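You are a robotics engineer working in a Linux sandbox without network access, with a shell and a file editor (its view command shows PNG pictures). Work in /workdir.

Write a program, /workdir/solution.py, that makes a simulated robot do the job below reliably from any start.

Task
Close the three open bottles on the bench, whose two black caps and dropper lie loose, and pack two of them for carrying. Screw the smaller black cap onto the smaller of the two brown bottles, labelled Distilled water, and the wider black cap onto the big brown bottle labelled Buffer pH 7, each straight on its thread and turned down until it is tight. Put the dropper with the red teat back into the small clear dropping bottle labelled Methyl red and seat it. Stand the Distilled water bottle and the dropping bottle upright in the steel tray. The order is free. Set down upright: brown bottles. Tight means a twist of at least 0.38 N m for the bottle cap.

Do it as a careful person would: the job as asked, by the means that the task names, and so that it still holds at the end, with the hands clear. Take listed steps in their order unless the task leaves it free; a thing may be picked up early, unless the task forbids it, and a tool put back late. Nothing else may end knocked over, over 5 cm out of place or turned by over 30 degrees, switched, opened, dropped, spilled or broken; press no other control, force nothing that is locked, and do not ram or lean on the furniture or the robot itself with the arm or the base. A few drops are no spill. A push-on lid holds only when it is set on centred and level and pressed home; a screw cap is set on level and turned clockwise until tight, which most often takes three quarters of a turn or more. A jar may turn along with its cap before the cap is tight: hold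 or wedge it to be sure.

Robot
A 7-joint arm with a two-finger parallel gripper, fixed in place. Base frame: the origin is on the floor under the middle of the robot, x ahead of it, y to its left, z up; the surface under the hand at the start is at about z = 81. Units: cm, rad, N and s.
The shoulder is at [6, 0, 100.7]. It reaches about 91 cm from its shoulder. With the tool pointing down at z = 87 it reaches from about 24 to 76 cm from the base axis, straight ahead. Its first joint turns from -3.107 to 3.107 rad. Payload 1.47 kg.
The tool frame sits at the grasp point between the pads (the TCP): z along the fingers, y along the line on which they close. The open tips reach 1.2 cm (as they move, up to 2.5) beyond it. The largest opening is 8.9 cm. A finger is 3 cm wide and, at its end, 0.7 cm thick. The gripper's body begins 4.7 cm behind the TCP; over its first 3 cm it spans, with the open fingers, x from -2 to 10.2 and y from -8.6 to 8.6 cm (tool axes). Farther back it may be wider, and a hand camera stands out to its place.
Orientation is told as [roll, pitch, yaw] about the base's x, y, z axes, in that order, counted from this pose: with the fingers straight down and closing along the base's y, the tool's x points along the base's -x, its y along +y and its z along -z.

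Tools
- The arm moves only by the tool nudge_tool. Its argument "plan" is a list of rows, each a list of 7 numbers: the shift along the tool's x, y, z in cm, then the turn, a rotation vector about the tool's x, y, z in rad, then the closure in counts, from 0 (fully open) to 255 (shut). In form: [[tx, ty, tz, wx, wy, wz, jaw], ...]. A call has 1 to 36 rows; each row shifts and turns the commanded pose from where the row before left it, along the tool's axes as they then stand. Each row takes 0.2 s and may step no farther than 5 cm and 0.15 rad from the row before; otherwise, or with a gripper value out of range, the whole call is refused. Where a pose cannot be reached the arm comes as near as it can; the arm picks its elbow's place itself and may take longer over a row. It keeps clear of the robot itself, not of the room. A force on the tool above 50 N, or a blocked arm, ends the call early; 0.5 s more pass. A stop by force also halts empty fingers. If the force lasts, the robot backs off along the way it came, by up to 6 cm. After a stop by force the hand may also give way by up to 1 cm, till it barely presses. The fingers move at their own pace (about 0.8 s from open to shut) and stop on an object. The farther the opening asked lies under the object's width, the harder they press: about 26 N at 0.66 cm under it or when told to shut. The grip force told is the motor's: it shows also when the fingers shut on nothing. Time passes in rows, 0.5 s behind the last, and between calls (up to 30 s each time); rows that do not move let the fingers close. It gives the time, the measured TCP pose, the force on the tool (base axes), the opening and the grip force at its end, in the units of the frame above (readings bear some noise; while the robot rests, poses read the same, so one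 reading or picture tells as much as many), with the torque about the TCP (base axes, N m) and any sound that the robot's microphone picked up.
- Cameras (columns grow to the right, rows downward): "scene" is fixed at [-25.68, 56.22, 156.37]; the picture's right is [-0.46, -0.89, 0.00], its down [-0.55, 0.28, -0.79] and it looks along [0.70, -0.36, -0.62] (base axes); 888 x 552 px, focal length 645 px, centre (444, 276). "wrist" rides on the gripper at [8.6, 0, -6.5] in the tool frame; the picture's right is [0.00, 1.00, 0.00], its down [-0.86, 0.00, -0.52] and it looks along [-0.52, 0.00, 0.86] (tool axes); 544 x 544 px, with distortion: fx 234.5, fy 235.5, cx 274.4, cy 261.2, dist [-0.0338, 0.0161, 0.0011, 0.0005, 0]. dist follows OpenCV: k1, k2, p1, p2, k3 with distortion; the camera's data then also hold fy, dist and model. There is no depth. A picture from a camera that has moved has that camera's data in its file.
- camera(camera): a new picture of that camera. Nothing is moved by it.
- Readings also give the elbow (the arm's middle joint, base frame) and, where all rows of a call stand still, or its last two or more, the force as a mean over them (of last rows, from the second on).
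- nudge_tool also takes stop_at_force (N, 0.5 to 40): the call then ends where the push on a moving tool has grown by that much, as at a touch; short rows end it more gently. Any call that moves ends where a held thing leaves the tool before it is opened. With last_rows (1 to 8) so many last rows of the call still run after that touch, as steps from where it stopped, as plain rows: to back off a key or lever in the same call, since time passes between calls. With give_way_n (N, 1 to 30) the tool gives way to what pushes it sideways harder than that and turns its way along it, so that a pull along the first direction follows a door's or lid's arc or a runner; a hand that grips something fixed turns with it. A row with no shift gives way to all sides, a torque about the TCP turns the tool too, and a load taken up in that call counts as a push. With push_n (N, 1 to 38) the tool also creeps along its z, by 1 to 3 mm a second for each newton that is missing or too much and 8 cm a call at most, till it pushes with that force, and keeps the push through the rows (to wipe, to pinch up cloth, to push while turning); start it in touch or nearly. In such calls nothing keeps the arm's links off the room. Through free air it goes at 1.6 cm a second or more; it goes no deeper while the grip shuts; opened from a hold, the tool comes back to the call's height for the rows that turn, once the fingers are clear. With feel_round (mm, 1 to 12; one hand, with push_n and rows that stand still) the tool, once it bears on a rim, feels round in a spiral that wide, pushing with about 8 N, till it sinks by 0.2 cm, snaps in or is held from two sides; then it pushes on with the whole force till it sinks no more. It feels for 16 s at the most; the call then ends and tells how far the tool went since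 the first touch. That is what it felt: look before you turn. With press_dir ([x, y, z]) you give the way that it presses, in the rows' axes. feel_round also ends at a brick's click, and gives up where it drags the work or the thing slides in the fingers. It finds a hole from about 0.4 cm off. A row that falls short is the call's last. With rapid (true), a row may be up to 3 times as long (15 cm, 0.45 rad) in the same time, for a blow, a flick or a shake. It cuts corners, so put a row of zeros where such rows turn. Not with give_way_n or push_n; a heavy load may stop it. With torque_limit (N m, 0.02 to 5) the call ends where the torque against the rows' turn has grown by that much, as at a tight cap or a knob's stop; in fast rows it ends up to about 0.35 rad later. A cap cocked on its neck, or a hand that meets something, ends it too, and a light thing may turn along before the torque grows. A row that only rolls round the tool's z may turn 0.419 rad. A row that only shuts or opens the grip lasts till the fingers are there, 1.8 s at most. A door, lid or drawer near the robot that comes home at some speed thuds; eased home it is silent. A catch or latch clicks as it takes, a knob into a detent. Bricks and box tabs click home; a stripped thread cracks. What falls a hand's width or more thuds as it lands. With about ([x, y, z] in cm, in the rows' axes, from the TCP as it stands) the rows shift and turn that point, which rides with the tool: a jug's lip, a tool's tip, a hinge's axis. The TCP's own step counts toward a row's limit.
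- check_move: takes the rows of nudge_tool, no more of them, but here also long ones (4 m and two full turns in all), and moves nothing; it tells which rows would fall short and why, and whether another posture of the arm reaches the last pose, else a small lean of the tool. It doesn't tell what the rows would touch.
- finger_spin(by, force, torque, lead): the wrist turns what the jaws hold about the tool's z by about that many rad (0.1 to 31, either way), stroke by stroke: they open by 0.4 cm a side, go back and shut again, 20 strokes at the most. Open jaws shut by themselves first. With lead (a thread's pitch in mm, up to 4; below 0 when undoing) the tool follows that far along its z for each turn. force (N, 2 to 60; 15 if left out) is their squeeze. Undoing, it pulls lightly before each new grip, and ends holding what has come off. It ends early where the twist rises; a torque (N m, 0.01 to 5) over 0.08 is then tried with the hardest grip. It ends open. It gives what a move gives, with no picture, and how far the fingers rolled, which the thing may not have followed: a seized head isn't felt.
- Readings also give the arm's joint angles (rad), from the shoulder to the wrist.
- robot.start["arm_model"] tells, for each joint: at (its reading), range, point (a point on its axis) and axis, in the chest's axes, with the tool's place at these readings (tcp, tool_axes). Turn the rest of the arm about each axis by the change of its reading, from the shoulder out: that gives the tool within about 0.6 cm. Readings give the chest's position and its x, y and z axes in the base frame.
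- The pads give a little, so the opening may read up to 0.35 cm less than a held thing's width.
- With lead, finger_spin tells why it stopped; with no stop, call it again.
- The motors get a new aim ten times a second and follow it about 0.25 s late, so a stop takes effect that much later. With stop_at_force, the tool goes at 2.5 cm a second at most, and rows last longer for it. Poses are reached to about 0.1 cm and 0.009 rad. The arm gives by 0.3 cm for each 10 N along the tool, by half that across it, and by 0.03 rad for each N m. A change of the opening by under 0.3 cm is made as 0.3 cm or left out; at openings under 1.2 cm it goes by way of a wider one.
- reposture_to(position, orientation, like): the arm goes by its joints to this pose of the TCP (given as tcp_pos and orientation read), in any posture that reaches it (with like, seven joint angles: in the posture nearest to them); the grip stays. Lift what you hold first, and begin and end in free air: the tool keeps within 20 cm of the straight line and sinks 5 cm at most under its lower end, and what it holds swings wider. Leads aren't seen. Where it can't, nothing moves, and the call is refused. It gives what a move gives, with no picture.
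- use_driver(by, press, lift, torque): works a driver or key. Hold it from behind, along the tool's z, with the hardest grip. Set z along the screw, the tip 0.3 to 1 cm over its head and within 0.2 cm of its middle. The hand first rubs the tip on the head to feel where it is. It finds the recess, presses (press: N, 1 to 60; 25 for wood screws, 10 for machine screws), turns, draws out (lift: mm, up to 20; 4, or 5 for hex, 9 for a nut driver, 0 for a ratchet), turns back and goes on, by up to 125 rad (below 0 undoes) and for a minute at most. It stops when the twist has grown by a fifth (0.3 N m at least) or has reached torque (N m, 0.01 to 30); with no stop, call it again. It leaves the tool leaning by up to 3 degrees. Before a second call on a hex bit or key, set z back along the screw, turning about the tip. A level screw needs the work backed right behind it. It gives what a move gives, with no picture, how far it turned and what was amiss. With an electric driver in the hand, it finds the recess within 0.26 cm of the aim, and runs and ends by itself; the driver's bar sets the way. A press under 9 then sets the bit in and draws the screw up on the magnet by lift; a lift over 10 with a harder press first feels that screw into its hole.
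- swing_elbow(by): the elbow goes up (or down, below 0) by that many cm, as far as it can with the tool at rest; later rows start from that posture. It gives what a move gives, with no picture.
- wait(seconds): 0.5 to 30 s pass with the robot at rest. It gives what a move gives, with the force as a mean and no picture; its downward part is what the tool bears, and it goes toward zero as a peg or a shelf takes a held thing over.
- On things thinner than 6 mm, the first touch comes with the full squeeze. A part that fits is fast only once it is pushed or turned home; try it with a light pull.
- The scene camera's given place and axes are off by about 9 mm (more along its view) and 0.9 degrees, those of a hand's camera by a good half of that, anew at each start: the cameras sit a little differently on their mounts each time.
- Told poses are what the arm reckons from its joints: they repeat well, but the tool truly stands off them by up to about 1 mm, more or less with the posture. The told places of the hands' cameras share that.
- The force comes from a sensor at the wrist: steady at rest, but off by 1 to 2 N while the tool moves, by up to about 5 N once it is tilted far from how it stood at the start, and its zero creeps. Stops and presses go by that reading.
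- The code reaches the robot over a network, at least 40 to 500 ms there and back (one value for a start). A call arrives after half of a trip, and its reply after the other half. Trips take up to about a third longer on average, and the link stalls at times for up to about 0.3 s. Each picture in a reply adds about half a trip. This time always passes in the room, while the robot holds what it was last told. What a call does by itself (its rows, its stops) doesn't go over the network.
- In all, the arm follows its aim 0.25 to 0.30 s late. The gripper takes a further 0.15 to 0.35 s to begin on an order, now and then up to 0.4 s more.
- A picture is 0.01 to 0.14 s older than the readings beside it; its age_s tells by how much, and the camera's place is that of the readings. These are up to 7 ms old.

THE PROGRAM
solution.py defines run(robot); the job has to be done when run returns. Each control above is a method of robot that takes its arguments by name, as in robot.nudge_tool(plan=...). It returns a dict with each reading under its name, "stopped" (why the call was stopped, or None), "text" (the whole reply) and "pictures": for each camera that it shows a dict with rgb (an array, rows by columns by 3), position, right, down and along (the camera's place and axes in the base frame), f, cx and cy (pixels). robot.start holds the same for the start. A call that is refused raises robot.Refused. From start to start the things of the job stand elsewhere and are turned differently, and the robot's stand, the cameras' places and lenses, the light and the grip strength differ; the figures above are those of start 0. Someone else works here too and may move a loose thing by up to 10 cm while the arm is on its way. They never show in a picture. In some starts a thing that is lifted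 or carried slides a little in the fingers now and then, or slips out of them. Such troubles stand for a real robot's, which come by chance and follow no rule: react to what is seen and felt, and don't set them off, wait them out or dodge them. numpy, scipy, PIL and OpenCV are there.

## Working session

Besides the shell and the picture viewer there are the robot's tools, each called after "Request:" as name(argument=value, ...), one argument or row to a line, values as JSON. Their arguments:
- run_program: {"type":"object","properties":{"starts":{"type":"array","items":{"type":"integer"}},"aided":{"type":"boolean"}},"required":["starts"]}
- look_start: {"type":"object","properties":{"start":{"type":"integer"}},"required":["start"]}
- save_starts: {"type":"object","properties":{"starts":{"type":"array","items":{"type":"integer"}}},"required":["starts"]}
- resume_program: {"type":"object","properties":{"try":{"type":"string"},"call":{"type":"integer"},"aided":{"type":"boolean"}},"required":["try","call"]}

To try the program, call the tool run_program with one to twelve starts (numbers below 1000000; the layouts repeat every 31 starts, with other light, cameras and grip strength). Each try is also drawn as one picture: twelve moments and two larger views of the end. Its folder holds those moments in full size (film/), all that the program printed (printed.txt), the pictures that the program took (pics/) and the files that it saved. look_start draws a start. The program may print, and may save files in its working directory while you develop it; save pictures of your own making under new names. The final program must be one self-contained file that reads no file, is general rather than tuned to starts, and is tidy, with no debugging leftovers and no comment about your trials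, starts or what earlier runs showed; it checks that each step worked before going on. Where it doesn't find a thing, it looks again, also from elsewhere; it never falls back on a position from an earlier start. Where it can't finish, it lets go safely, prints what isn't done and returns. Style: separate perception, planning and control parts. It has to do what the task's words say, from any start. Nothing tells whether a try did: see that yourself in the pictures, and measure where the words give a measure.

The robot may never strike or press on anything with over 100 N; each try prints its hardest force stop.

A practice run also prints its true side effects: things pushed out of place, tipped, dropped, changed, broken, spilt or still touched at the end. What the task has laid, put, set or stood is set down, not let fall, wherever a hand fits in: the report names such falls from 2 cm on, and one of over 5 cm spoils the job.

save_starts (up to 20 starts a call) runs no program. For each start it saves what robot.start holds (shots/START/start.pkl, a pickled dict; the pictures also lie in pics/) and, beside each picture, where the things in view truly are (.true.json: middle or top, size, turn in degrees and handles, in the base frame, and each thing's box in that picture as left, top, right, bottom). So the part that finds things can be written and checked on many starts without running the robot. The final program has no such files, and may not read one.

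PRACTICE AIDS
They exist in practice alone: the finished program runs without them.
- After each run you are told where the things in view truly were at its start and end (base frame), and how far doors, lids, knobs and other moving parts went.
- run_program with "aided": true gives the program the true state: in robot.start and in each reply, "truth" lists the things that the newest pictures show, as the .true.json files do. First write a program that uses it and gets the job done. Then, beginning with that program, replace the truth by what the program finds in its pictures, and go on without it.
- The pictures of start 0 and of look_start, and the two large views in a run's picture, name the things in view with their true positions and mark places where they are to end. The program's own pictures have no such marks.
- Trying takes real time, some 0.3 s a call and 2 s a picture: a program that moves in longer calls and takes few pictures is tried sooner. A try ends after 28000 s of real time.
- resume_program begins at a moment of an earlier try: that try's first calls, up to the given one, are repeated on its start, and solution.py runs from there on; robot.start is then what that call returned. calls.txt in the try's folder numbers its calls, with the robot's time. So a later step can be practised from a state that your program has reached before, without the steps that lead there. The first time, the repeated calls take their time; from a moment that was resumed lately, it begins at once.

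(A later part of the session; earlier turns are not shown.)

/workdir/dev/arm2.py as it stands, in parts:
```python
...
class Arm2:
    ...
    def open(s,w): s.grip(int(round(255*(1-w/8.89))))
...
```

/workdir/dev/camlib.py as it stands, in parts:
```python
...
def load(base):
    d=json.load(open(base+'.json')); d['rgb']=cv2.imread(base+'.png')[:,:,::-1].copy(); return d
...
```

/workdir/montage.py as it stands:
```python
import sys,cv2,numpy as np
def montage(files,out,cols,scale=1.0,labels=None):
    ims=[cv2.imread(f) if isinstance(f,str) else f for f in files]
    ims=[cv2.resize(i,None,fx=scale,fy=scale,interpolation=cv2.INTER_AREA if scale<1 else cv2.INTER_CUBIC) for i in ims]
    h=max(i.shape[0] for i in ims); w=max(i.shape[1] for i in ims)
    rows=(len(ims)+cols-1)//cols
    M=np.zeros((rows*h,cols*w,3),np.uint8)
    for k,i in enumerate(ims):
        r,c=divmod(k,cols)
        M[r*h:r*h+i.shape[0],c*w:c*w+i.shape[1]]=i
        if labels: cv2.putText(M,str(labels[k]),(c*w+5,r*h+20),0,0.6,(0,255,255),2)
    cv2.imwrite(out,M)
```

```bash
mkdir -p /workdir/src && cd /workdir/src && df -h /workdir | tail -1 && cat > a_head.py <<'EOF'
"""Close the two brown bottles and the dropping bottle, and stand two of them in the tray.

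Parts: geometry, perception (wrist camera), planning (reach and clearance), control (arm), job.
Units: cm, rad, N, N m.  A pose is [x, y, z, heading, lean, spin]: the fingers lean from
straight down toward the heading, and the hand is then spun about them.
"""
import itertools
from dataclasses import dataclass, field

import cv2
import numpy as np
from scipy.optimize import least_squares
from scipy.spatial.transform import Rotation

EOF
cat > b_geom.py <<'EOF'

# ======================================================================================
# Geometry
# ======================================================================================

UP = np.array([0.0, 0.0, 1.0])
SHOULDER = np.array([6.0, 0.0])
READ_ZERO = np.diag([-1.0, 1.0, -1.0])      # tool axes at which the orientation reads zero
MAX_OPENING = 8.89


class Trouble(Exception):
    """A step did not work out."""


def rot_z(angle):
    c, s = np.cos(angle), np.sin(angle)
    return np.array([[c, -s, 0.0], [s, c, 0.0], [0.0, 0.0, 1.0]])


def rotvec(matrix):
    return Rotation.from_matrix(matrix).as_rotvec()


def unit(angle):
    return np.array([np.cos(angle), np.sin(angle)])


def wrap(angle):
    return (angle + np.pi) % (2 * np.pi) - np.pi


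def azimuth(point):
    return float(np.arctan2(point[1] - SHOULDER[1], point[0] - SHOULDER[0]))


def radius(point):
    return float(np.linalg.norm(point[:2] - SHOULDER))


def frame(pose):
    """Tool axes (columns, base frame) of a pose."""
    c, s = np.cos(pose[4]), np.sin(pose[4])
    return rot_z(pose[3]) @ np.array([[c, 0.0, s], [0.0, -1.0, 0.0], [s, 0.0, -c]]) @ rot_z(pose[5])


def pose_with(point, in_tool, heading, lean, spin):
    """The pose that brings the point `in_tool` of the hand to `point`."""
    pose = np.array([0.0, 0.0, 0.0, heading, lean, spin])
    pose[:3] = np.asarray(point) - frame(pose) @ np.asarray(in_tool)
    return pose


def shifted(pose, shift):
    return np.r_[pose[:3] + shift, pose[3:]]


def spun(pose, spin):
    return np.r_[pose[:5], spin]


def read_tool(reply):
    """Measured TCP and tool axes."""
    axes = Rotation.from_euler("xyz", reply["orientation"]).as_matrix() @ READ_ZERO
    return np.array(reply["tcp_pos"], float), axes


def tip_reach(opening):
    """How far the finger tips stand beyond the TCP."""
    return float(np.interp(opening, [2.3, 3.3, 4.4, 5.4, 7.2, 8.9], [2.5, 2.45, 2.37, 2.2, 1.81, 1.24]))


def hand_balls(opening):
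    """The hand as balls [x, y, z, r] in the tool frame."""
    tip, half = tip_reach(opening), opening / 2
    balls = [(8.4, 0, -7.3, 2.4), (5.0, 0, -9.5, 2.0), (0, 0, -14, 4.2), (0, 0, -18, 4.4),
             (0, 0, -22, 4.6), (0, 0, -26, 4.8), (0, 0, -6.7, 2.0)]
    for side in (-1, 1):
        balls += [(0, side * 3.0, -6.7, 2.0), (0, side * 1.5, -10.2, 3.75),
                  (0, side * (half + 1.9), tip - 6.1, 1.8), (0, side * (half / 2 + 2.8), tip - 8.4, 1.9),
                  (0, side * (half + 1.3), tip - 4.4, 1.5)]
        balls += [(x, side * (half + 0.35), tip - 0.4, 0.4) for x in (-1.1, 0, 1.1)]
        balls += [(x, side * (half + 0.5), tip - 1.5, 0.6) for x in (-0.95, 0.95)]
        balls += [(x, side * (half + 0.8), tip - 2.8, 0.9) for x in (-0.7, 0.7)]
    return np.array(balls, float)


class Chain:
    """Forward and inverse kinematics from the robot's own arm model."""

    def __init__(self, start):
        model, chest = start["arm_model"], np.array(start["chest position"])
        self.home = np.array(model["at"])
        self.limits = np.array(model["range"])
        self.points = np.array(model["point"]) + chest
        self.axes = np.array([np.array(a) / np.linalg.norm(a) for a in model["axis"]])
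        self.tcp = np.array(model["tcp"]) + chest
        self.tool = Rotation.from_matrix(np.array(model["tool_axes"]).T).as_matrix()
        self.cross = [np.cross(np.eye(3), a) for a in self.axes]
        self.square = [k @ k for k in self.cross]

    def forward(self, joints):
        """TCP, tool axes, and each joint's point and axis."""
        turn, shift = np.eye(3), np.zeros(3)
        points, axes = np.empty((7, 3)), np.empty((7, 3))
        for i, angle in enumerate(joints - self.home):
            points[i], axes[i] = turn @ self.points[i] + shift, turn @ self.axes[i]
            turn = turn @ (np.eye(3) + np.sin(angle) * self.cross[i] + (1 - np.cos(angle)) * self.square[i])
            shift = points[i] - turn @ self.points[i]
        return turn @ self.tcp + shift, turn @ self.tool, points, axes

    def solve(self, pose, joints=None):
        """Joint angles for a pose, near `joints` or else with the elbow up; None if out of reach."""
        if joints is None:
            joints = np.array([azimuth(pose), 0.2, 0.0, 1.4, 0.0, 1.2 - pose[4], pose[5]])
        goal = frame(pose)
        for _ in range(40):
            tcp, tool, points, axes = self.forward(joints)
            error = np.r_[pose[:3] - tcp, 25 * rotvec(goal @ tool.T)]
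            if np.linalg.norm(error) < 0.05:
                return joints
            jacobian = np.vstack([np.cross(axes, tcp - points).T, 25 * axes.T])
            step = jacobian.T @ np.linalg.solve(jacobian @ jacobian.T + 2 * np.eye(6), error)
            joints = joints + step * min(1.0, 0.4 / np.abs(step).max())
        return None

    def within_limits(self, joints, margin=0.03):
        return bool(np.all(joints > self.limits[:, 0] + margin) and np.all(joints < self.limits[:, 1] - margin))

    def balls(self, joints):
        """Forearm and wrist as balls [x, y, z, r] in the base frame."""
        _, _, points, axes = self.forward(joints)
        wrist = points[5]
        balls = [[*(wrist - axes[4] * back), r] for back, r in ((5, 7.5), (11, 6.5), (17, 5.5), (23, 5.5))]
        balls += [[*(wrist + axes[5] * side), 5.5] for side in (-4, 4)]
        return np.array(balls + [[*points[3], 8.0]])

EOF
cd /workdir && python - <<'EOF'
import pickle
exec(open('src/a_head.py').read()+open('src/b_geom.py').read())
np.set_printoptions(precision=2,suppress=True,linewidth=150)
st=pickle.load(open('shots/9/start.pkl','rb')); c=Chain(st)
for pose in ([48,0,116,0,0.45,0],[6+42*np.cos(1.5),42*np.sin(1.5),116,1.5,0.45,0],[60,0,92.4,0,1.27,0],[40,0,84,0,0,2]):
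    q=c.solve(np.array(pose,float)); print(q, c.forward(q)[2][3:6]); 
print(c.limits, c.forward(np.zeros(7))[2])
EOF
```

```text
/dev/vda        252G  1.6G   80G   2% /
[ 0.   -0.52  0.    2.14 -0.    1.08  0.  ] [[ -4.13  -0.   128.7 ]
 [ 30.42   0.01 134.92]
 [ 30.42   0.01 134.92]]
[ 1.5  -0.52  0.    2.14 -0.    1.08  0.  ] [[  5.28 -10.11 128.7 ]
 [  7.72  24.36 134.92]
 [  7.72  24.36 134.92]]
[ 0.    0.41  0.    2.62  0.   -1.15 -0.  ] [[ 22.42   0.   125.54]
 [ 34.17   0.01  92.46]
 [ 34.17   0.01  92.46]]
[-0.   -0.22 -0.    2.68 -0.    0.68  2.  ] [[  4.86  -0.   130.46]
 [ 32.4   -0.   108.68]
 [ 32.4   -0.   108.68]]
[[-3.05  3.05]
 [-2.02  2.06]
 [-3.05  3.05]
 [-0.05  3.16]
 [-3.05  3.05]
 [-1.66  3.11]
 [-3.05  3.05]] [[  6.     0.   100.71]
 [  6.     0.   100.71]
 [  6.    -0.   130.02]
 [ 11.25  -0.   130.01]
 [  3.51  -0.   164.26]
 [  3.51  -0.   164.26]
 [ -4.09  -0.   173.97]]
```

```bash
cd /workdir/src && cat > d_plan.py <<'EOF'

# ======================================================================================
# Planning
# ======================================================================================

NO_LOAD = np.zeros((0, 4))


def line(start, goal, step=4.0, polar=False):
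    """Poses from `start` (left out) to `goal`; with `polar`, on an arc round the robot."""
    turn = np.hypot(goal[4] - start[4], abs(goal[3] - start[3]) + abs(goal[5] - start[5]))
    length = np.linalg.norm(goal[:3] - start[:3]) * (1.2 if polar else 1.0)
    count = int(max(1, np.ceil(length / step), np.ceil(turn / 0.12)))
    poses = []
    for t in np.arange(1, count + 1) / count:
        pose = start + (goal - start) * t
        if polar:
            r = radius(start) + (radius(goal) - radius(start)) * t
            pose[:2] = SHOULDER + r * unit(azimuth(start) + (azimuth(goal) - azimuth(start)) * t)
        poses.append(pose)
    return poses


def polyline(corners, step=4.0):
    return [pose for a, b in zip(corners, corners[1:]) for pose in line(a, b, step)]


def gap_to_posts(balls, posts):
    """Least distance between balls [x, y, z, r] and upright cylinders [x, y, r, top]."""
    if len(posts) == 0 or len(balls) == 0:
        return np.inf
    beside = np.linalg.norm(balls[:, None, :2] - posts[None, :, :2], axis=2) - posts[:, 2]
    above = balls[:, None, 2] - posts[:, 3]
    return float(np.min(np.hypot(np.maximum(beside, 0), np.maximum(above, 0)) - balls[:, None, 3]))


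class Planner:
    """Checks reach and clearance, and finds ways through free air."""

    def __init__(self, chain, scene):
        self.chain, self.scene = chain, scene

    def gap(self, pose, joints, hand, posts):
        """Clearance of arm and hand; the finger tips alone may come close to the bench."""
        placed = np.c_[hand[:, :3] @ frame(pose).T + pose[:3], hand[:, 3]]
        balls = np.vstack([placed, self.chain.balls(joints)])
        bulky = balls[balls[:, 3] > 1.6]
        return min(gap_to_posts(balls, posts), float(np.min(bulky[:, 2] - bulky[:, 3])) - self.scene.bench)

    def trace(self, poses, joints, hand, posts, margin):
        """Follow the poses; gives the last joint angles, or None if a pose is out of reach or too tight."""
        for pose in poses:
            joints = self.chain.solve(pose, joints)
            if joints is None or not self.chain.within_limits(joints):
                return None
            if self.gap(pose, joints, hand, posts) < margin:
                return None
        return joints

    def room(self, poses, hand, posts):
        """Least clearance along poses taken with the elbow up; below zero if one is out of reach."""
        joints, least = None, np.inf
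        for pose in poses:
            joints = self.chain.solve(pose, joints)
            if joints is None or not self.chain.within_limits(joints, 0.08) or joints[3] < 0.5:
                return -1.0
            least = min(least, self.gap(pose, joints, hand, posts))
        return least

    def raised(self, pose, height, may_lean):
        """The pose lifted to a height, leaning or drawn in as far as its reach asks."""
        pose = np.r_[pose[:2], max(pose[2], height), pose[3:]]
        for _ in range(12):
            joints = self.chain.solve(pose)
            if joints is not None and joints[3] > 0.55:
                break
            if may_lean and pose[4] < 0.7:
                pose[4] += 0.1
            else:
                pose[:2] -= 2.0 * unit(azimuth(pose))
        return pose

    def ways(self, start, goal):
        yield line(start, goal, polar=True)
        for rise, may_lean in itertools.product((28, 32, 37, 22, 16, 43), (True, False)):
            first, second = (self.raised(p, self.scene.bench + rise, may_lean) for p in (start, goal))
            yield line(start, first) + line(first, second, polar=True) + line(second, goal)

    def route(self, start, joints, goal, hand):
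        """Poses from here to the goal, with as much room as there is to be had."""
        posts = self.scene.posts()
        end = self.chain.solve(goal)
        if end is not None:
            tightest = min(self.gap(start, joints, hand, posts), self.gap(goal, end, hand, posts))
            for margin in (4.0, 2.0, 0.7):
                for poses in self.ways(start, goal):
                    if self.trace(poses, joints, hand, posts, min(margin, tightest - 0.2)) is not None:
                        return poses
        raise Trouble("no clear way for the arm")

EOF
cat > e_arm.py <<'EOF'

# ======================================================================================
# Control
# ======================================================================================

STILL = [0.0] * 6


class Arm:
    """Moves the hand through poses and keeps track of where it has been told to be."""

    def __init__(self, robot):
        self.robot, self.reply = robot, robot.start
        self.jaw, self.pose = 0, None
        self.aim_at_reading()

    tcp = property(lambda self: read_tool(self.reply)[0])
    joints = property(lambda self: np.array(self.reply["joint angles"], float))
    force = property(lambda self: np.array(self.reply["wrist_force"], float))
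    moment = property(lambda self: np.array(self.reply["moment"], float))
    opening = property(lambda self: float(self.reply["width"]))

    def aim_at_reading(self, share=1.0):
        """Draw the reckoned commanded pose toward the measured one."""
        tcp, axes = read_tool(self.reply)
        if share < 1.0 and np.linalg.norm(tcp - self.aim) < 0.2:
            tcp = self.aim + share * (tcp - self.aim)
            axes = self.aim_axes @ Rotation.from_rotvec(share * rotvec(self.aim_axes.T @ axes)).as_matrix()
        self.aim, self.aim_axes = tcp, axes

    def send(self, rows, **options):
        plan = [[*map(float, row), self.jaw] for row in rows]
        self.reply = self.robot.nudge_tool(plan=plan, **options)
        return self.reply["stopped"] or ("out of reach" if "out of reach" in self.reply["text"] else None)

    def follow(self, poses, **options):
        """Run through the poses; gives the reason if the arm stopped on the way, else None."""
        for first in range(0, len(poses), 36):
            batch, rows = poses[first:first + 36], []
            for pose in batch:
                axes = frame(pose)
                rows.append([*(self.aim_axes.T @ (pose[:3] - self.aim)), *rotvec(self.aim_axes.T @ axes)])
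                self.aim, self.aim_axes = pose[:3], axes
            stop = self.send(rows, **options)
            if stop:
                self.take_stock([self.pose] + batch)
                return stop
            self.pose = batch[-1].copy()
            self.aim_at_reading(0.4)
        return None

    def take_stock(self, poses):
        """After a stop: carry on from where the hand is, with the angles of the nearest of the poses."""
        self.aim_at_reading()
        nearest = min(poses, key=lambda pose: np.linalg.norm(pose[:3] - self.aim)
                      + 20 * np.linalg.norm(rotvec(frame(pose).T @ self.aim_axes)))
        self.pose = np.r_[self.aim, nearest[3:]]
        self.pose[5] += rotvec(frame(self.pose).T @ self.aim_axes)[2]

    def move(self, goal, step=4.0, **options):
        return self.follow(line(self.pose, goal, step), **options)

    def reposture(self, pose, joints):
        orientation = Rotation.from_matrix(frame(pose) @ READ_ZERO).as_euler("xyz")
        self.reply = self.robot.reposture_to(position=pose[:3].tolist(), orientation=orientation.tolist(),
                                             like=joints.tolist())
        self.take_stock([pose])

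    def set_opening(self, opening):
        self.jaw = int(np.clip(round(255 * (1 - opening / MAX_OPENING)), 0, 255))
        self.send([STILL])
        return self.opening

    def shut(self):
        return self.set_opening(0.0)

    def rest(self):
        """Stand still for a moment; gives the force."""
        self.reply = self.robot.wait(seconds=0.5)
        return self.force

    def picture(self):
        self.reply = self.robot.camera(camera="wrist")
        return self.reply

EOF
cd /workdir && cat > dev/collect.py <<'EOF'
import pickle
PROF={'water':[(4.0,16.5),(1.8,19.2)],'buffer':[(5.0,20),(2.2,22.7)],'vial':[(2.6,8.4)]}
class TScene:
    bench=81.0
    def __init__(s): s.T={}
    def learn(s,truth):
        for t in truth:
            n=t['name']; c=t.get('centre',t.get('top'))
            key={('reagent bottle',8.0):'water',('reagent bottle',10.0):'buffer',('dropping bottle',5.1):'vial',('bottle cap',3.4):'cap_s',('bottle cap',4.3):'cap_b',('dropper',2.2):'dropper',('steel tray',17.0):'tray'}.get((n,t['size'][0]),n)
            s.T[key]=dict(t,c=np.array(c,float))
    def posts(s):
        return np.array([[*s.T[k]['c'][:2],r,81+h] for k in PROF if k in s.T for r,h in PROF[k]])
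def run(robot):
    chain=Chain(robot.start); arm=Arm(robot); sc=TScene(); pl=Planner(chain,sc); sc.learn(robot.start['truth']); data=[]
    def snap(tag):
        r=arm.picture(); sc.learn(r['truth']); d=dict(r); d['tag']=tag; d['pose']=arm.pose.copy()
        d['pictures']={k:dict(v,rgb=cv2.imencode('.png',v['rgb'])[1]) for k,v in r['pictures'].items()}; data.append(d)
    def go(p):
        st=arm.follow(pl.route(arm.pose,arm.joints,p,hand_balls(arm.opening)))
        if st: print('STOP',st,p)
    def P(az,r,z,lean,spin): return np.array([*(SHOULDER+r*unit(az)),z,az,lean,spin])
    S=[P(1.5,42,116,.45,0),P(1.0,42,116,.45,0),P(.5,42,116,.45,0),P(0,42,116,.45,0),P(.55,45,114,0,1.5),P(.8,38,114,0,2.8),P(1.05,45,114,0,-1.5)]
    arm.reposture(S[0],chain.solve(S[0])); print(arm.reply['text'][-300:],arm.joints)
    for p in S: go(p); snap('survey')
    for key,top,dist in (('buffer',103.7,8),('water',100.2,8),('vial',89.4,9),('cap_s',84.1,9),('cap_b',84.1,9),('dropper',82.1,11)):
        if key not in sc.T: print('missing',key); continue
        c=sc.T[key]['c'].copy(); c[2]=top
        for spin in (1.4,0,-1.6):
            for d,lean in itertools.product((dist,dist+5,dist+10),(0,.2,.4,.6)):
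                p=pose_with(c,[1.5,0,d],azimuth(c),lean,spin)
                if pl.room([p],hand_balls(8.89),sc.posts())>2.5: break
            else: print('no view',key,spin); continue
            try: go(p); snap(key)
            except Trouble as e: print(key,spin,e)
    print(arm.joints,chain.solve(arm.pose))
    pickle.dump((data,sc.T),open('data.pkl','wb'))
EOF
cat src/a_head.py src/b_geom.py src/d_plan.py src/e_arm.py dev/collect.py > solution.py
```

```text
(no output)
```

Request:
run_program(
  starts=[9,3],
  aided=true,
)

```text
start 9: the program crashed; ended at 5 s after 3 calls; force stops 0; side effects: none; picture: runs/018_start9/film.png
truly, at the start (base frame, cm): reagent bottle middle [63.2, 10.6, 90.6], turned 149.0 degrees; reagent bottle middle [14.8, 42.4, 92.3], turned 129.0 degrees; dropping bottle middle [37.5, 27.9, 85.2], turned 101.0 degrees; steel tray top [46.7, 41.0, 81.3], turned -45.0 degrees; dropper middle [27.3, 27.3, 82.1], turned -45.0 degrees
truly, at the end (base frame, cm): reagent bottle middle [63.2, 10.6, 90.6], turned 149.0 degrees; reagent bottle middle [14.8, 42.4, 92.3], turned 129.0 degrees; dropping bottle middle [37.5, 27.9, 85.2], turned 101.0 degrees; steel tray top [46.7, 41.0, 81.3], turned -45.0 degrees; stirrer plate stir dial middle [7.6, 69.2, 86.0], turned to 0.0 degrees (shut 0.0, open 180.0); dropper middle [27.3, 27.3, 82.1], turned -45.0 degrees; sponge middle [-7.1, 60.8, 82.6]
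truly, parts that move: stirrer plate stir dial turns from 0 (shut) to 180 (open) degrees: 0 at the start, 0 to 0 on the way, 0 at the end
 [0.0, 0.447, -1.64]
wrist_force: [0.3, -0.2, 0.5]
moment: [0.01, 0.06, 0.01]
width: 8.89
finger_force: 0.1
joint angles: [1.44, -0.522, 0.044, 2.135, 0.033, 1.082, -0.026]
elbow: [4.5, -9.99, 128.71]
chest position: [-0.0, 0.0, 100.71]
chest axes: [[1.0, 0.0, 0.0], [0.0, 1.0, 0.0], [0.0, 0.0, 1.0]] [ 1.44  -0.522  0.044  2.135  0.033  1.082 -0.026]
Traceback (most recent call last):
  File "solution.py", line 360, in run
    for p in S: go(p); snap('survey')
                       ~~~~^^^^^^^^^^
  File "solution.py", line 352, in snap
    r=arm.picture(); sc.learn(r['truth']); d=dict(r); d['tag']=tag; d['pose']=arm.pose.copy()
                     ~~~~~~~~^^^^^^^^^^^^
  File "solution.py", line 345, in learn
    key={('reagent bottle',8.0):'water',('reagent bottle',10.0):'buffer',('dropping bottle',5.1):'vial',('bottle cap',3.4):'cap_s',('bottle cap',4.3):'cap_b',('dropper',2.2):'dropper',('steel tray',17.0):'tray'}.get((n,t['size'][0]),n)
                                                                                                                                                                                                                           ~^^^^^^^^
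KeyError: 'size'

start 3: the program crashed; ended at 6 s after 3 calls; force stops 0; side effects: none; picture: runs/018_start3/film.png
truly, at the start (base frame, cm): reagent bottle middle [47.7, 12.3, 90.6], turned -34.0 degrees; reagent bottle middle [27.6, 48.2, 92.3], turned 70.0 degrees; dropping bottle middle [73.9, 36.9, 85.2], turned -154.0 degrees; steel tray top [53.7, 48.1, 81.3], turned -45.0 degrees; dropper middle [34.3, 34.4, 82.1], turned -45.0 degrees
truly, at the end (base frame, cm): reagent bottle middle [47.7, 12.3, 90.6], turned -34.0 degrees; reagent bottle middle [27.6, 48.2, 92.3], turned 70.0 degrees; dropping bottle middle [73.9, 36.9, 85.2], turned -154.0 degrees; steel tray top [53.7, 48.1, 81.3], turned -45.0 degrees; dropper middle [34.3, 34.4, 82.1], turned -45.0 degrees; sponge middle [0.0, 67.9, 82.6]
2, 0.447, -1.641]
wrist_force: [0.1, -0.3, -0.6]
moment: [0.07, 0.01, -0.01]
width: 8.88
finger_force: 0.1
joint angles: [1.456, -0.524, 0.031, 2.138, 0.026, 1.08, -0.023]
elbow: [4.72, -10.01, 128.71]
chest position: [0.0, 0.01, 100.7]
chest axes: [[1.0, 0.0, 0.0], [0.0, 1.0, 0.0], [0.0, 0.0, 1.0]] [ 1.456 -0.524  0.031  2.138  0.026  1.08  -0.023]
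Traceback (most recent call last):
  File "solution.py", line 360, in run
    for p in S: go(p); snap('survey')
                       ~~~~^^^^^^^^^^
  File "solution.py", line 352, in snap
    r=arm.picture(); sc.learn(r['truth']); d=dict(r); d['tag']=tag; d['pose']=arm.pose.copy()
                     ~~~~~~~~^^^^^^^^^^^^
  File "solution.py", line 345, in learn
    key={('reagent bottle',8.0):'water',('reagent bottle',10.0):'buffer',('dropping bottle',5.1):'vial',('bottle cap',3.4):'cap_s',('bottle cap',4.3):'cap_b',('dropper',2.2):'dropper',('steel tray',17.0):'tray'}.get((n,t['size'][0]),n)
                                                                                                                                                                                                                           ~^^^^^^^^
KeyError: 'size'
```

```bash
cd /workdir && sed -i "s/(n,t\['size'\]\[0\])/(n,t.get('size',[0])[0])/" dev/collect.py && cat src/a_head.py src/b_geom.py src/d_plan.py src/e_arm.py dev/collect.py > solution.py
```

```text
(no output)
```

Request:
run_program(
  starts=[9,3],
  aided=true,
)

```text
start 9: the program crashed; ended at 5 s after 3 calls; force stops 0; side effects: none; picture: runs/019_start9/film.png
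truly, at the start (base frame, cm): reagent bottle middle [63.2, 10.6, 90.6], turned 149.0 degrees; reagent bottle middle [14.8, 42.4, 92.3], turned 129.0 degrees; dropping bottle middle [37.5, 27.9, 85.2], turned 101.0 degrees; steel tray top [46.7, 41.0, 81.3], turned -45.0 degrees; dropper middle [27.3, 27.3, 82.1], turned -45.0 degrees
truly, at the end (base frame, cm): reagent bottle middle [63.2, 10.6, 90.6], turned 149.0 degrees; reagent bottle middle [14.8, 42.4, 92.3], turned 129.0 degrees; dropping bottle middle [37.5, 27.9, 85.2], turned 101.0 degrees; steel tray top [46.7, 41.0, 81.3], turned -45.0 degrees; stirrer plate stir dial middle [7.6, 69.2, 86.0], turned to 0.0 degrees (shut 0.0, open 180.0); dropper middle [27.3, 27.3, 82.1], turned -45.0 degrees; sponge middle [-7.1, 60.8, 82.6]
truly, parts that move: stirrer plate stir dial turns from 0 (shut) to 180 (open) degrees: 0 at the start, 0 to 0 on the way, 0 at the end
 [0.0, 0.447, -1.64]
wrist_force: [0.3, -0.2, 0.5]
moment: [0.01, 0.06, 0.01]
width: 8.89
finger_force: 0.1
joint angles: [1.44, -0.522, 0.044, 2.135, 0.033, 1.082, -0.026]
elbow: [4.5, -9.99, 128.71]
chest position: [-0.0, 0.0, 100.71]
chest axes: [[1.0, 0.0, 0.0], [0.0, 1.0, 0.0], [0.0, 0.0, 1.0]] [ 1.44  -0.522  0.044  2.135  0.033  1.082 -0.026]
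Traceback (most recent call last):
  File "solution.py", line 360, in run
    for p in S: go(p); snap('survey')
                ~~^^^
  File "solution.py", line 355, in go
    st=arm.follow(pl.route(arm.pose,arm.joints,p,hand_balls(arm.opening)))
                                    ^^^^^^^^^^
  File "solution.py", line 269, in <lambda>
    joints = property(lambda self: np.array(self.reply["joint angles"], float))
                                            ~~~~~~~~~~^^^^^^^^^^^^^^^^
KeyError: 'joint angles'

start 3: the program crashed; ended at 6 s after 3 calls; force stops 0; side effects: none; picture: runs/019_start3/film.png
truly, at the start (base frame, cm): reagent bottle middle [47.7, 12.3, 90.6], turned -34.0 degrees; reagent bottle middle [27.6, 48.2, 92.3], turned 70.0 degrees; dropping bottle middle [73.9, 36.9, 85.2], turned -154.0 degrees; steel tray top [53.7, 48.1, 81.3], turned -45.0 degrees; dropper middle [34.3, 34.4, 82.1], turned -45.0 degrees
truly, at the end (base frame, cm): reagent bottle middle [47.7, 12.3, 90.6], turned -34.0 degrees; reagent bottle middle [27.6, 48.2, 92.3], turned 70.0 degrees; dropping bottle middle [73.9, 36.9, 85.2], turned -154.0 degrees; steel tray top [53.7, 48.1, 81.3], turned -45.0 degrees; dropper middle [34.3, 34.4, 82.1], turned -45.0 degrees; sponge middle [0.0, 67.9, 82.6]
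0.452, -1.644]
wrist_force: [-0.3, -0.6, -0.5]
moment: [0.09, -0.04, -0.04]
width: 8.88
finger_force: 0.1
joint angles: [1.456, -0.527, 0.033, 2.143, 0.024, 1.073, -0.016]
elbow: [4.72, -10.11, 128.71]
chest position: [0.0, 0.01, 100.7]
chest axes: [[1.0, 0.0, 0.0], [0.0, 1.0, 0.0], [0.0, 0.0, 1.0]] [ 1.456 -0.527  0.033  2.143  0.024  1.073 -0.016]
Traceback (most recent call last):
  File "solution.py", line 360, in run
    for p in S: go(p); snap('survey')
                ~~^^^
  File "solution.py", line 355, in go
    st=arm.follow(pl.route(arm.pose,arm.joints,p,hand_balls(arm.opening)))
                                    ^^^^^^^^^^
  File "solution.py", line 269, in <lambda>
    joints = property(lambda self: np.array(self.reply["joint angles"], float))
                                            ~~~~~~~~~~^^^^^^^^^^^^^^^^
KeyError: 'joint angles'
```

```bash
cd /workdir && python - <<'EOF'
s=open('src/e_arm.py').read()
s=s.replace('''        self.reply = self.robot.camera(camera="wrist")
        return self.reply
''','''        return {**self.reply, **self.robot.camera(camera="wrist")}
''')
open('src/e_arm.py','w').write(s)
s=open('dev/collect.py').read()
s=s.replace("print(arm.reply['text'][-300:],arm.joints)","print(list(robot.camera(camera='wrist')))")
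open('dev/collect.py','w').write(s)
EOF
cat src/a_head.py src/b_geom.py src/d_plan.py src/e_arm.py dev/collect.py > solution.py
```

```text
(no output)
```

Request:
run_program(
  starts=[9,3],
  aided=true,
)

```text
start 9: the program ran to its end; ended at 115 s after 53 calls; force stops 0; side effects: none; picture: runs/020_start9/film.png
truly, at the start (base frame, cm): reagent bottle middle [63.2, 10.6, 90.6], turned 149.0 degrees; reagent bottle middle [14.8, 42.4, 92.3], turned 129.0 degrees; dropping bottle middle [37.5, 27.9, 85.2], turned 101.0 degrees; steel tray top [46.7, 41.0, 81.3], turned -45.0 degrees; dropper middle [27.3, 27.3, 82.1], turned -45.0 degrees
truly, at the end (base frame, cm): reagent bottle middle [63.2, 10.6, 90.6], turned 149.0 degrees; reagent bottle middle [14.8, 42.4, 92.3], turned 129.0 degrees; dropping bottle middle [37.5, 27.9, 85.2], turned 101.0 degrees; steel tray top [46.7, 41.0, 81.3], turned -45.0 degrees; dropper middle [27.3, 27.3, 82.1], turned -45.0 degrees; bottle cap middle [43.1, 44.6, 82.7], turned -45.0 degrees; steel tray middle [46.7, 41.0, 83.1], turned -45.0 degrees; bottle cap middle [49.5, 38.2, 82.7], turned -45.0 degrees; porcelain pestle middle [47.4, 57.4, 82.3], turned -45.0 degrees; comparison tube middle [66.5, 18.8, 82.0], turned -135.0 degrees; bath beaker middle [36.0, 67.2, 87.3], turned -75.0 degrees
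truly, parts that move: stirrer plate stir dial turns from 0 (shut) to 180 (open) degrees: 0 at the start, 0 to 0 on the way, 0 at the end; stirrer plate heat dial turns from 270 (shut) to 0 (open) degrees: 270 at the start, 270 to 270 on the way, 270 at the end; end socket cover turns from 0 (shut) to 140 (open) degrees: -0 at the start, -0 to -0 on the way, -0 at the end
['stopped', 'text', 'taken', 'truth', 'pictures']
[ 1.412 -0.431 -0.511  2.513 -0.241  1.025 -1.438] [ 8.64619663e-01 -3.75470871e-01  3.41979889e-04  2.52101566e+00
  1.96772019e-04  9.95869052e-01 -1.64333825e+00]

start 3: the program ran to its end; ended at 133 s after 53 calls; force stops 0; side effects: none; picture: runs/020_start3/film.png
truly, at the start (base frame, cm): reagent bottle middle [47.7, 12.3, 90.6], turned -34.0 degrees; reagent bottle middle [27.6, 48.2, 92.3], turned 70.0 degrees; dropping bottle middle [73.9, 36.9, 85.2], turned -154.0 degrees; steel tray top [53.7, 48.1, 81.3], turned -45.0 degrees; dropper middle [34.3, 34.4, 82.1], turned -45.0 degrees
truly, at the end (base frame, cm): reagent bottle middle [47.7, 12.3, 90.6], turned -34.0 degrees; reagent bottle middle [27.6, 48.2, 92.3], turned 70.0 degrees; dropping bottle middle [73.9, 36.9, 85.2], turned -154.0 degrees; steel tray top [53.7, 48.1, 81.3], turned -45.0 degrees; dropper middle [34.3, 34.4, 82.1], turned -45.0 degrees; bottle cap middle [50.2, 51.6, 82.7], turned -45.0 degrees; steel tray middle [53.7, 48.1, 83.1], turned -45.0 degrees; bottle cap middle [56.6, 45.3, 82.7], turned -45.0 degrees; porcelain pestle middle [54.5, 64.4, 82.3], turned -45.0 degrees; comparison tube middle [73.5, 25.9, 82.0], turned -135.0 degrees; bath beaker middle [43.1, 74.3, 87.3], turned -75.0 degrees
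truly, parts that move: stirrer plate stir dial turns from 0 (shut) to 180 (open) degrees: 0 at the start, 0 to 0 on the way, 0 at the end; end socket cover turns from 0 (shut) to 140 (open) degrees: -0 at the start, -0 to -0 on the way, -0 at the end
['stopped', 'text', 'taken', 'truth', 'pictures']
[ 1.672 -0.339 -0.806  2.452 -0.346  0.754 -1.381] [ 8.45361471e-01 -2.36004879e-01 -1.20560590e-03  2.46590059e+00
  1.12761172e-02  7.11865686e-01 -1.64615052e+00]
```

```bash
cd /workdir && cat > dev/ds.py <<'EOF'
import pickle,cv2,numpy as np,sys,glob
sys.path.insert(0,'/workdir')
from montage import montage
def load(path):
    data,T=pickle.load(open(path,'rb'))
    for d in data:
        for v in d['pictures'].values(): v['rgb']=cv2.imdecode(v['rgb'],1)
    return data,T
def gam(i,g=0.5): return (255*(i/255.)**g).astype(np.uint8)
EOF
python - <<'EOF'
exec(open('dev/ds.py').read())
data,T=load('runs/020_start3/data.pkl')
print({k:v for k,v in data[0]['pictures']['wrist'].items() if k!='rgb'},data[0]['taken'],data[0]['text'][:600])
montage([gam(d['pictures']['wrist']['rgb'],0.6)[:,:,::-1].copy() for d in data[:7]],'view/a.png',4,0.9)
montage([gam(d['pictures']['wrist']['rgb'],0.6)[90:400,120:430,::-1].copy() for d in data[7:]],'view/b.png',6,1.05)
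EOF
```

```text
{'position': array([  9.33,  46.85, 125.57]), 'right': array([ 0.9976, -0.0689, -0.0015]), 'down': array([-0.0684, -0.9932,  0.0943]), 'along': array([-0.008 , -0.0939, -0.9955]), 'f': 234.5, 'cx': 274.4, 'cy': 261.2, 'fy': 235.5, 'dist': array([-0.0338,  0.0161,  0.0011,  0.0005,  0.    ]), 'model': 'radial', 'age_s': 0.139}  taken
```

View /workdir/view/a.png

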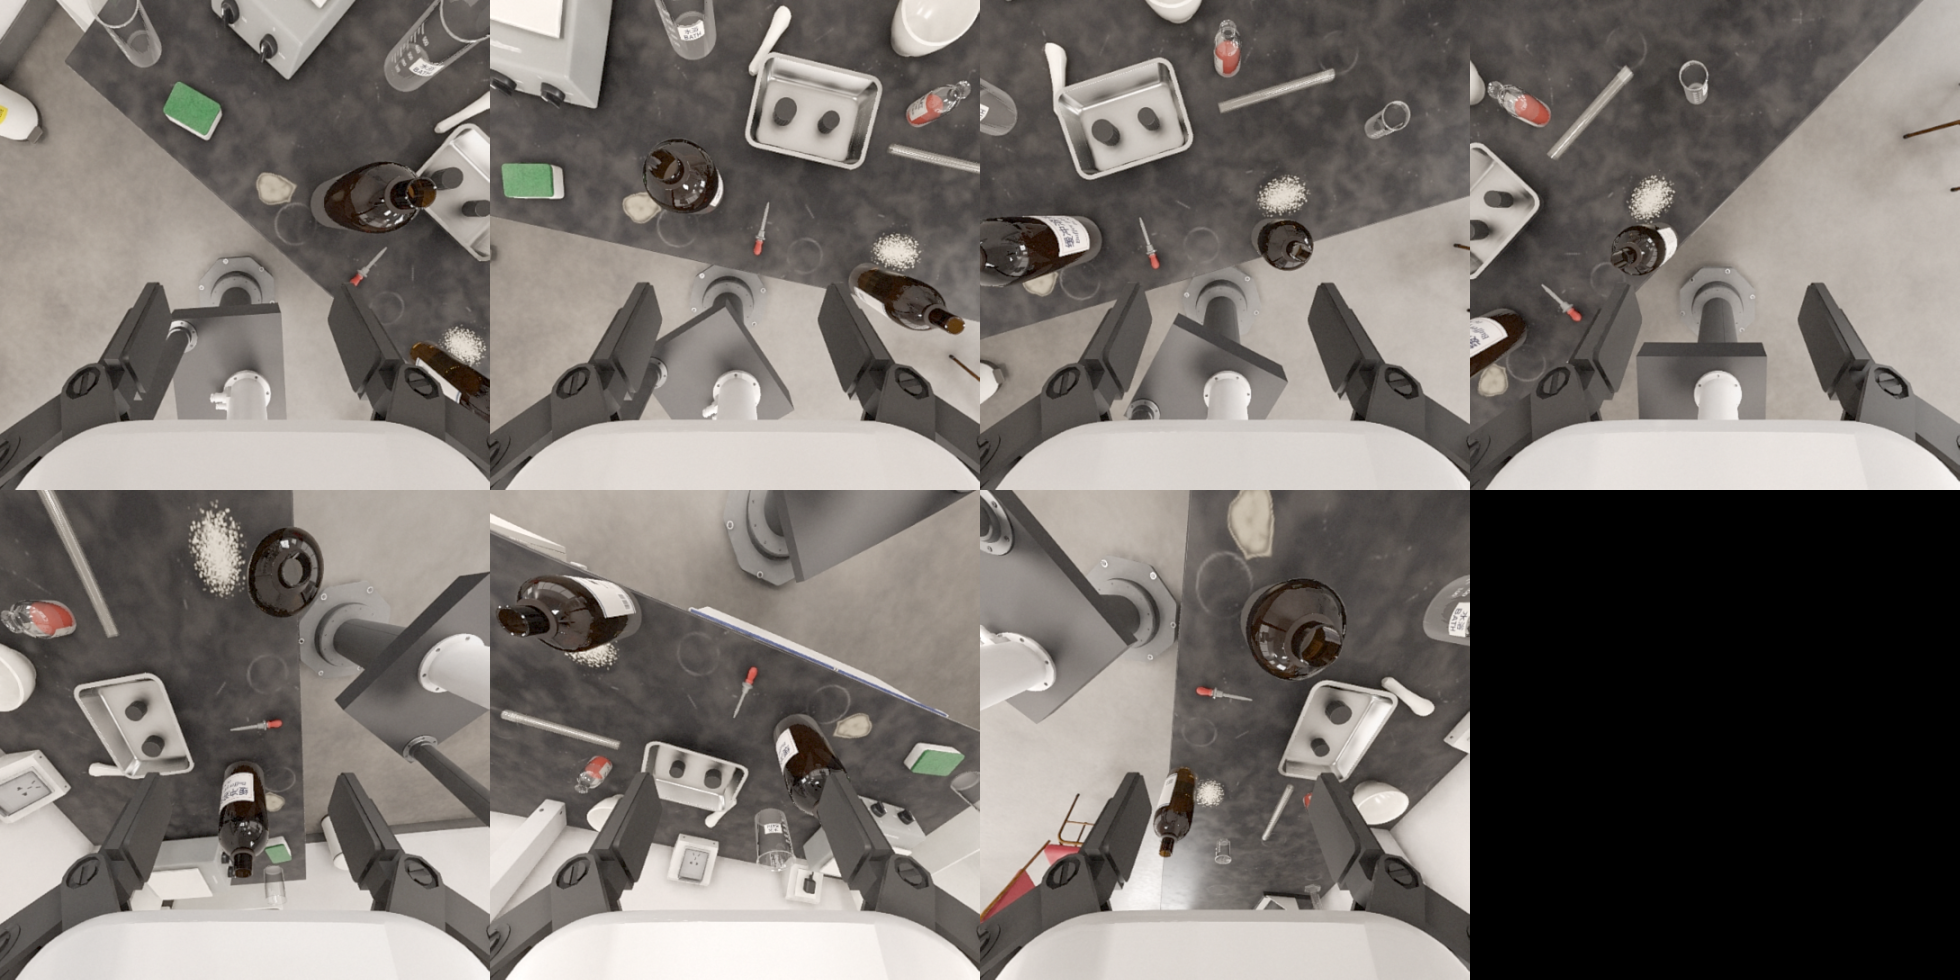

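View /workdir/view/b.png

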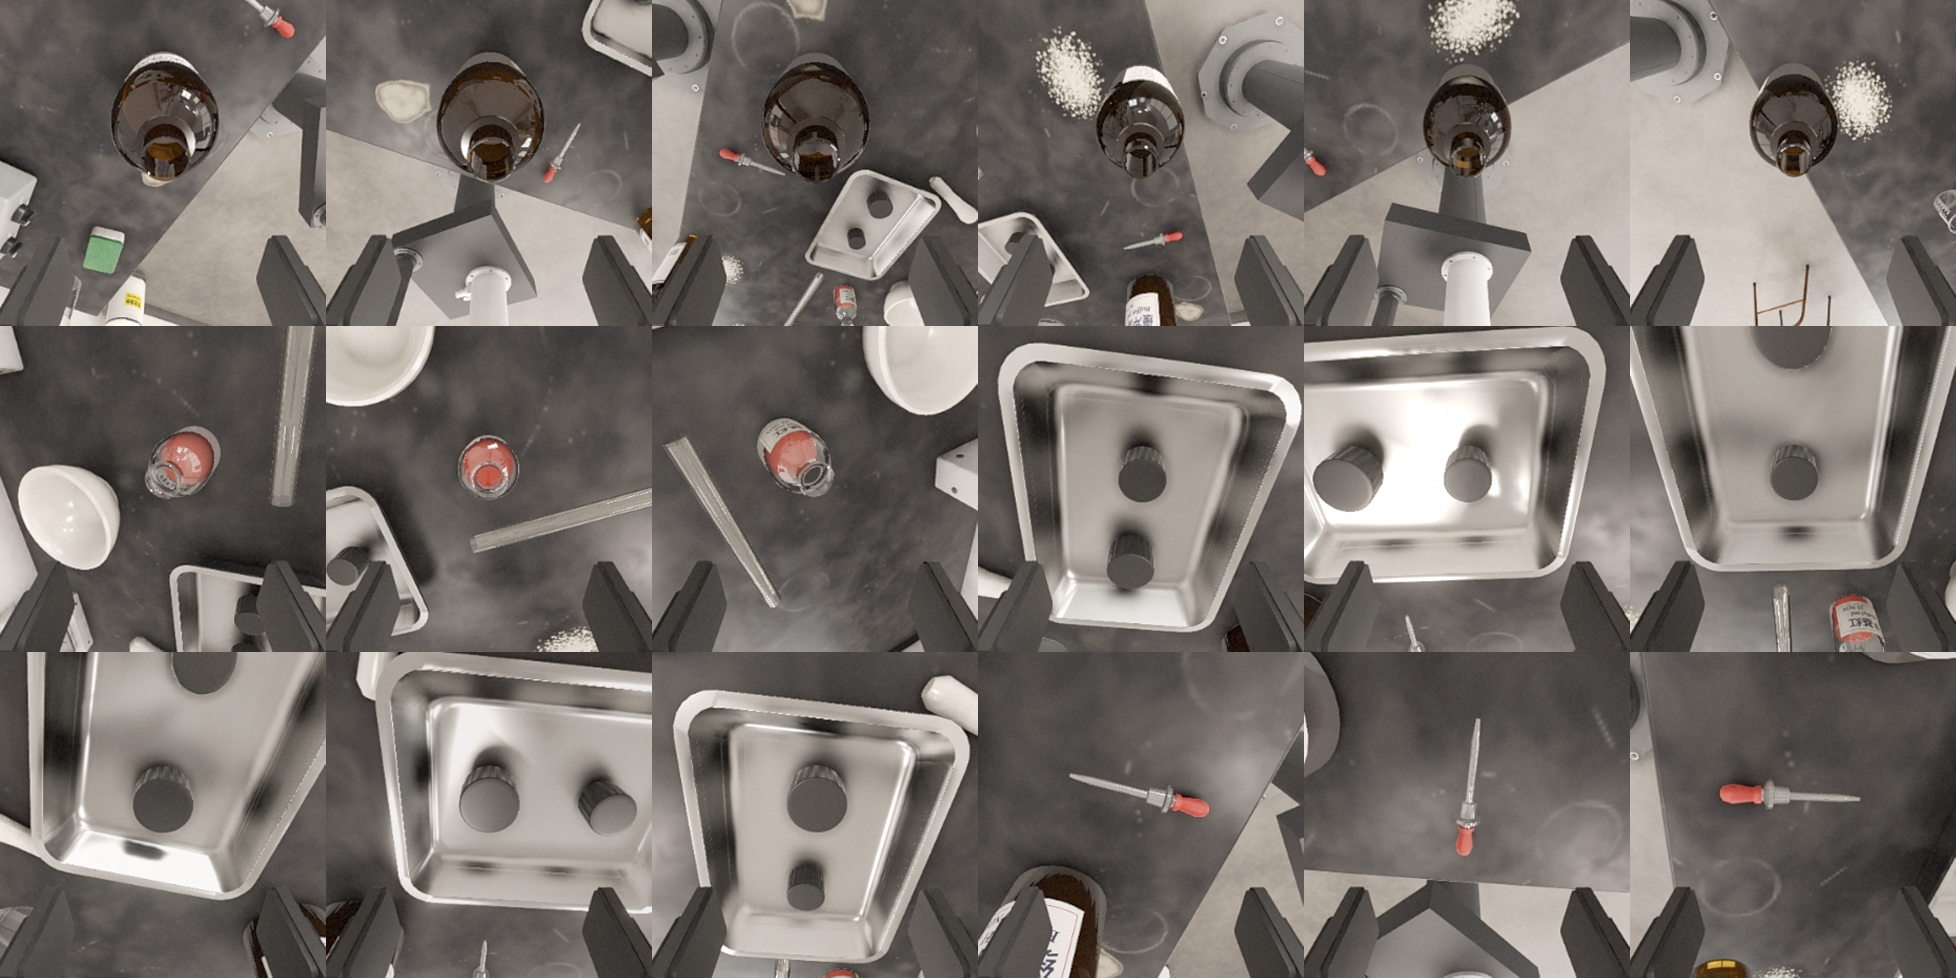

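```bash
cd /workdir && python - <<'EOF'
s=open('dev/collect.py').read()
i=s.index("    for p in S: go(p); snap('survey')"); j=s.index("    print(arm.joints,chain")
s=s[:i]+'''    for p in S: go(p); snap('survey')
    for key,z,dist in (('buffer',101,14),('buffer',96,20),('water',97.5,12),('water',95,20),('vial',88,11)):
        c=sc.T[key]['c'].copy(); c[2]=z
        n=0
        for lean,dh,spin in itertools.product((1.5,1.35,1.2,1.03),(0,.4,-.4,.8,-.8,1.2,-1.2),(1.57,-1.57,2.9)):
            p=pose_with(c,np.array([8.6,0,-6.5])+dist*np.array([-.3,0,.95])+[0,0,1],azimuth(c)+dh,lean,spin)
            if pl.room([p],hand_balls(8.89),sc.posts())>3.0:
                try: go(p); snap(key); n+=1
                except Trouble as e: continue
                if n==2: break
        print(key,n)
'''+s[j:]
open('dev/side.py','w').write(s)
EOF
cat src/a_head.py src/b_geom.py src/d_plan.py src/e_arm.py dev/side.py > solution.py
```

```text
(no output)
```

Request:
run_program(
  starts=[10],
  aided=true,
)

```text
start 10: the program ran to its end; ended at 80 s after 38 calls; force stops 0; side effects: none; picture: runs/021_start10/film.png
truly, at the start (base frame, cm): reagent bottle middle [41.8, 9.6, 90.6], turned 59.0 degrees; reagent bottle middle [22.9, 53.6, 92.3], turned -78.0 degrees; dropping bottle middle [60.2, 13.0, 85.2], turned -44.0 degrees; steel tray top [43.1, 44.6, 81.3], turned -45.0 degrees; bottle cap middle [45.9, 41.7, 82.7], turned -45.0 degrees; comparison tube middle [62.9, 22.3, 82.0], turned -135.0 degrees; steel tray middle [43.1, 44.6, 83.1], turned -45.0 degrees; bottle cap middle [39.6, 48.1, 82.7], turned -45.0 degrees; dropper middle [23.7, 30.8, 82.1], turned -45.0 degrees
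truly, at the end (base frame, cm): reagent bottle middle [22.9, 53.6, 92.3], turned -78.0 degrees; dropping bottle middle [60.2, 13.0, 85.2], turned -44.0 degrees; steel tray top [43.1, 44.6, 81.3], turned -45.0 degrees; comparison tube middle [62.9, 22.3, 82.0], turned -135.0 degrees; weighing beaker middle [67.2, 0.7, 84.0], turned -75.0 degrees; bottle cap middle [45.9, 41.7, 82.7], turned -45.0 degrees; porcelain mortar middle [68.6, 47.4, 84.1], turned -45.0 degrees; steel tray middle [43.1, 44.6, 83.1], turned -45.0 degrees; bottle cap middle [39.6, 48.1, 82.7], turned -45.0 degrees; dropper middle [23.7, 30.8, 82.1], turned -45.0 degrees; safety goggles middle [96.6, 27.4, 117.5], turned -45.0 degrees
truly, parts that move: stirrer plate stir dial turns from 0 (shut) to 180 (open) degrees: 0 at the start, 0 to 0 on the way, 0 at the end; stirrer plate heat dial turns from 270 (shut) to 0 (open) degrees: 270 at the start, 270 to 270 on the way, 270 at the end
['stopped', 'text', 'taken', 'truth', 'pictures']
buffer 2
buffer 2
water 2
water 2
vial 2
[ 0.885  1.087 -0.243  1.162  2.018 -1.438  1.965] [ 1.10311309  1.19695747 -0.70764195  1.1217954   2.4199083  -1.26271793
  1.78885015]
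```

```bash
cd /workdir && python - <<'EOF'
s=open('dev/collect.py').read()
s=s.replace("for d,lean in itertools.product((dist,dist+5,dist+10),(0,.2,.4,.6)):","for d,lean in itertools.product((dist,dist+5,dist+10),(0,.2,.4,.6) if spin else (.54,.7)):")
s=s.replace("print(list(robot.camera(camera='wrist')))","pass").replace("    print(arm.joints,chain.solve(arm.pose))\n","")
s=s.replace("for spin in (1.4,0,-1.6):","for spin in ((1.4,0,-1.6) if key in('buffer','water','vial') else (0,-1.6)):")
open('dev/collect.py','w').write(s)
EOF
cat src/a_head.py src/b_geom.py src/d_plan.py src/e_arm.py dev/collect.py > solution.py
```

```text
(no output)
```

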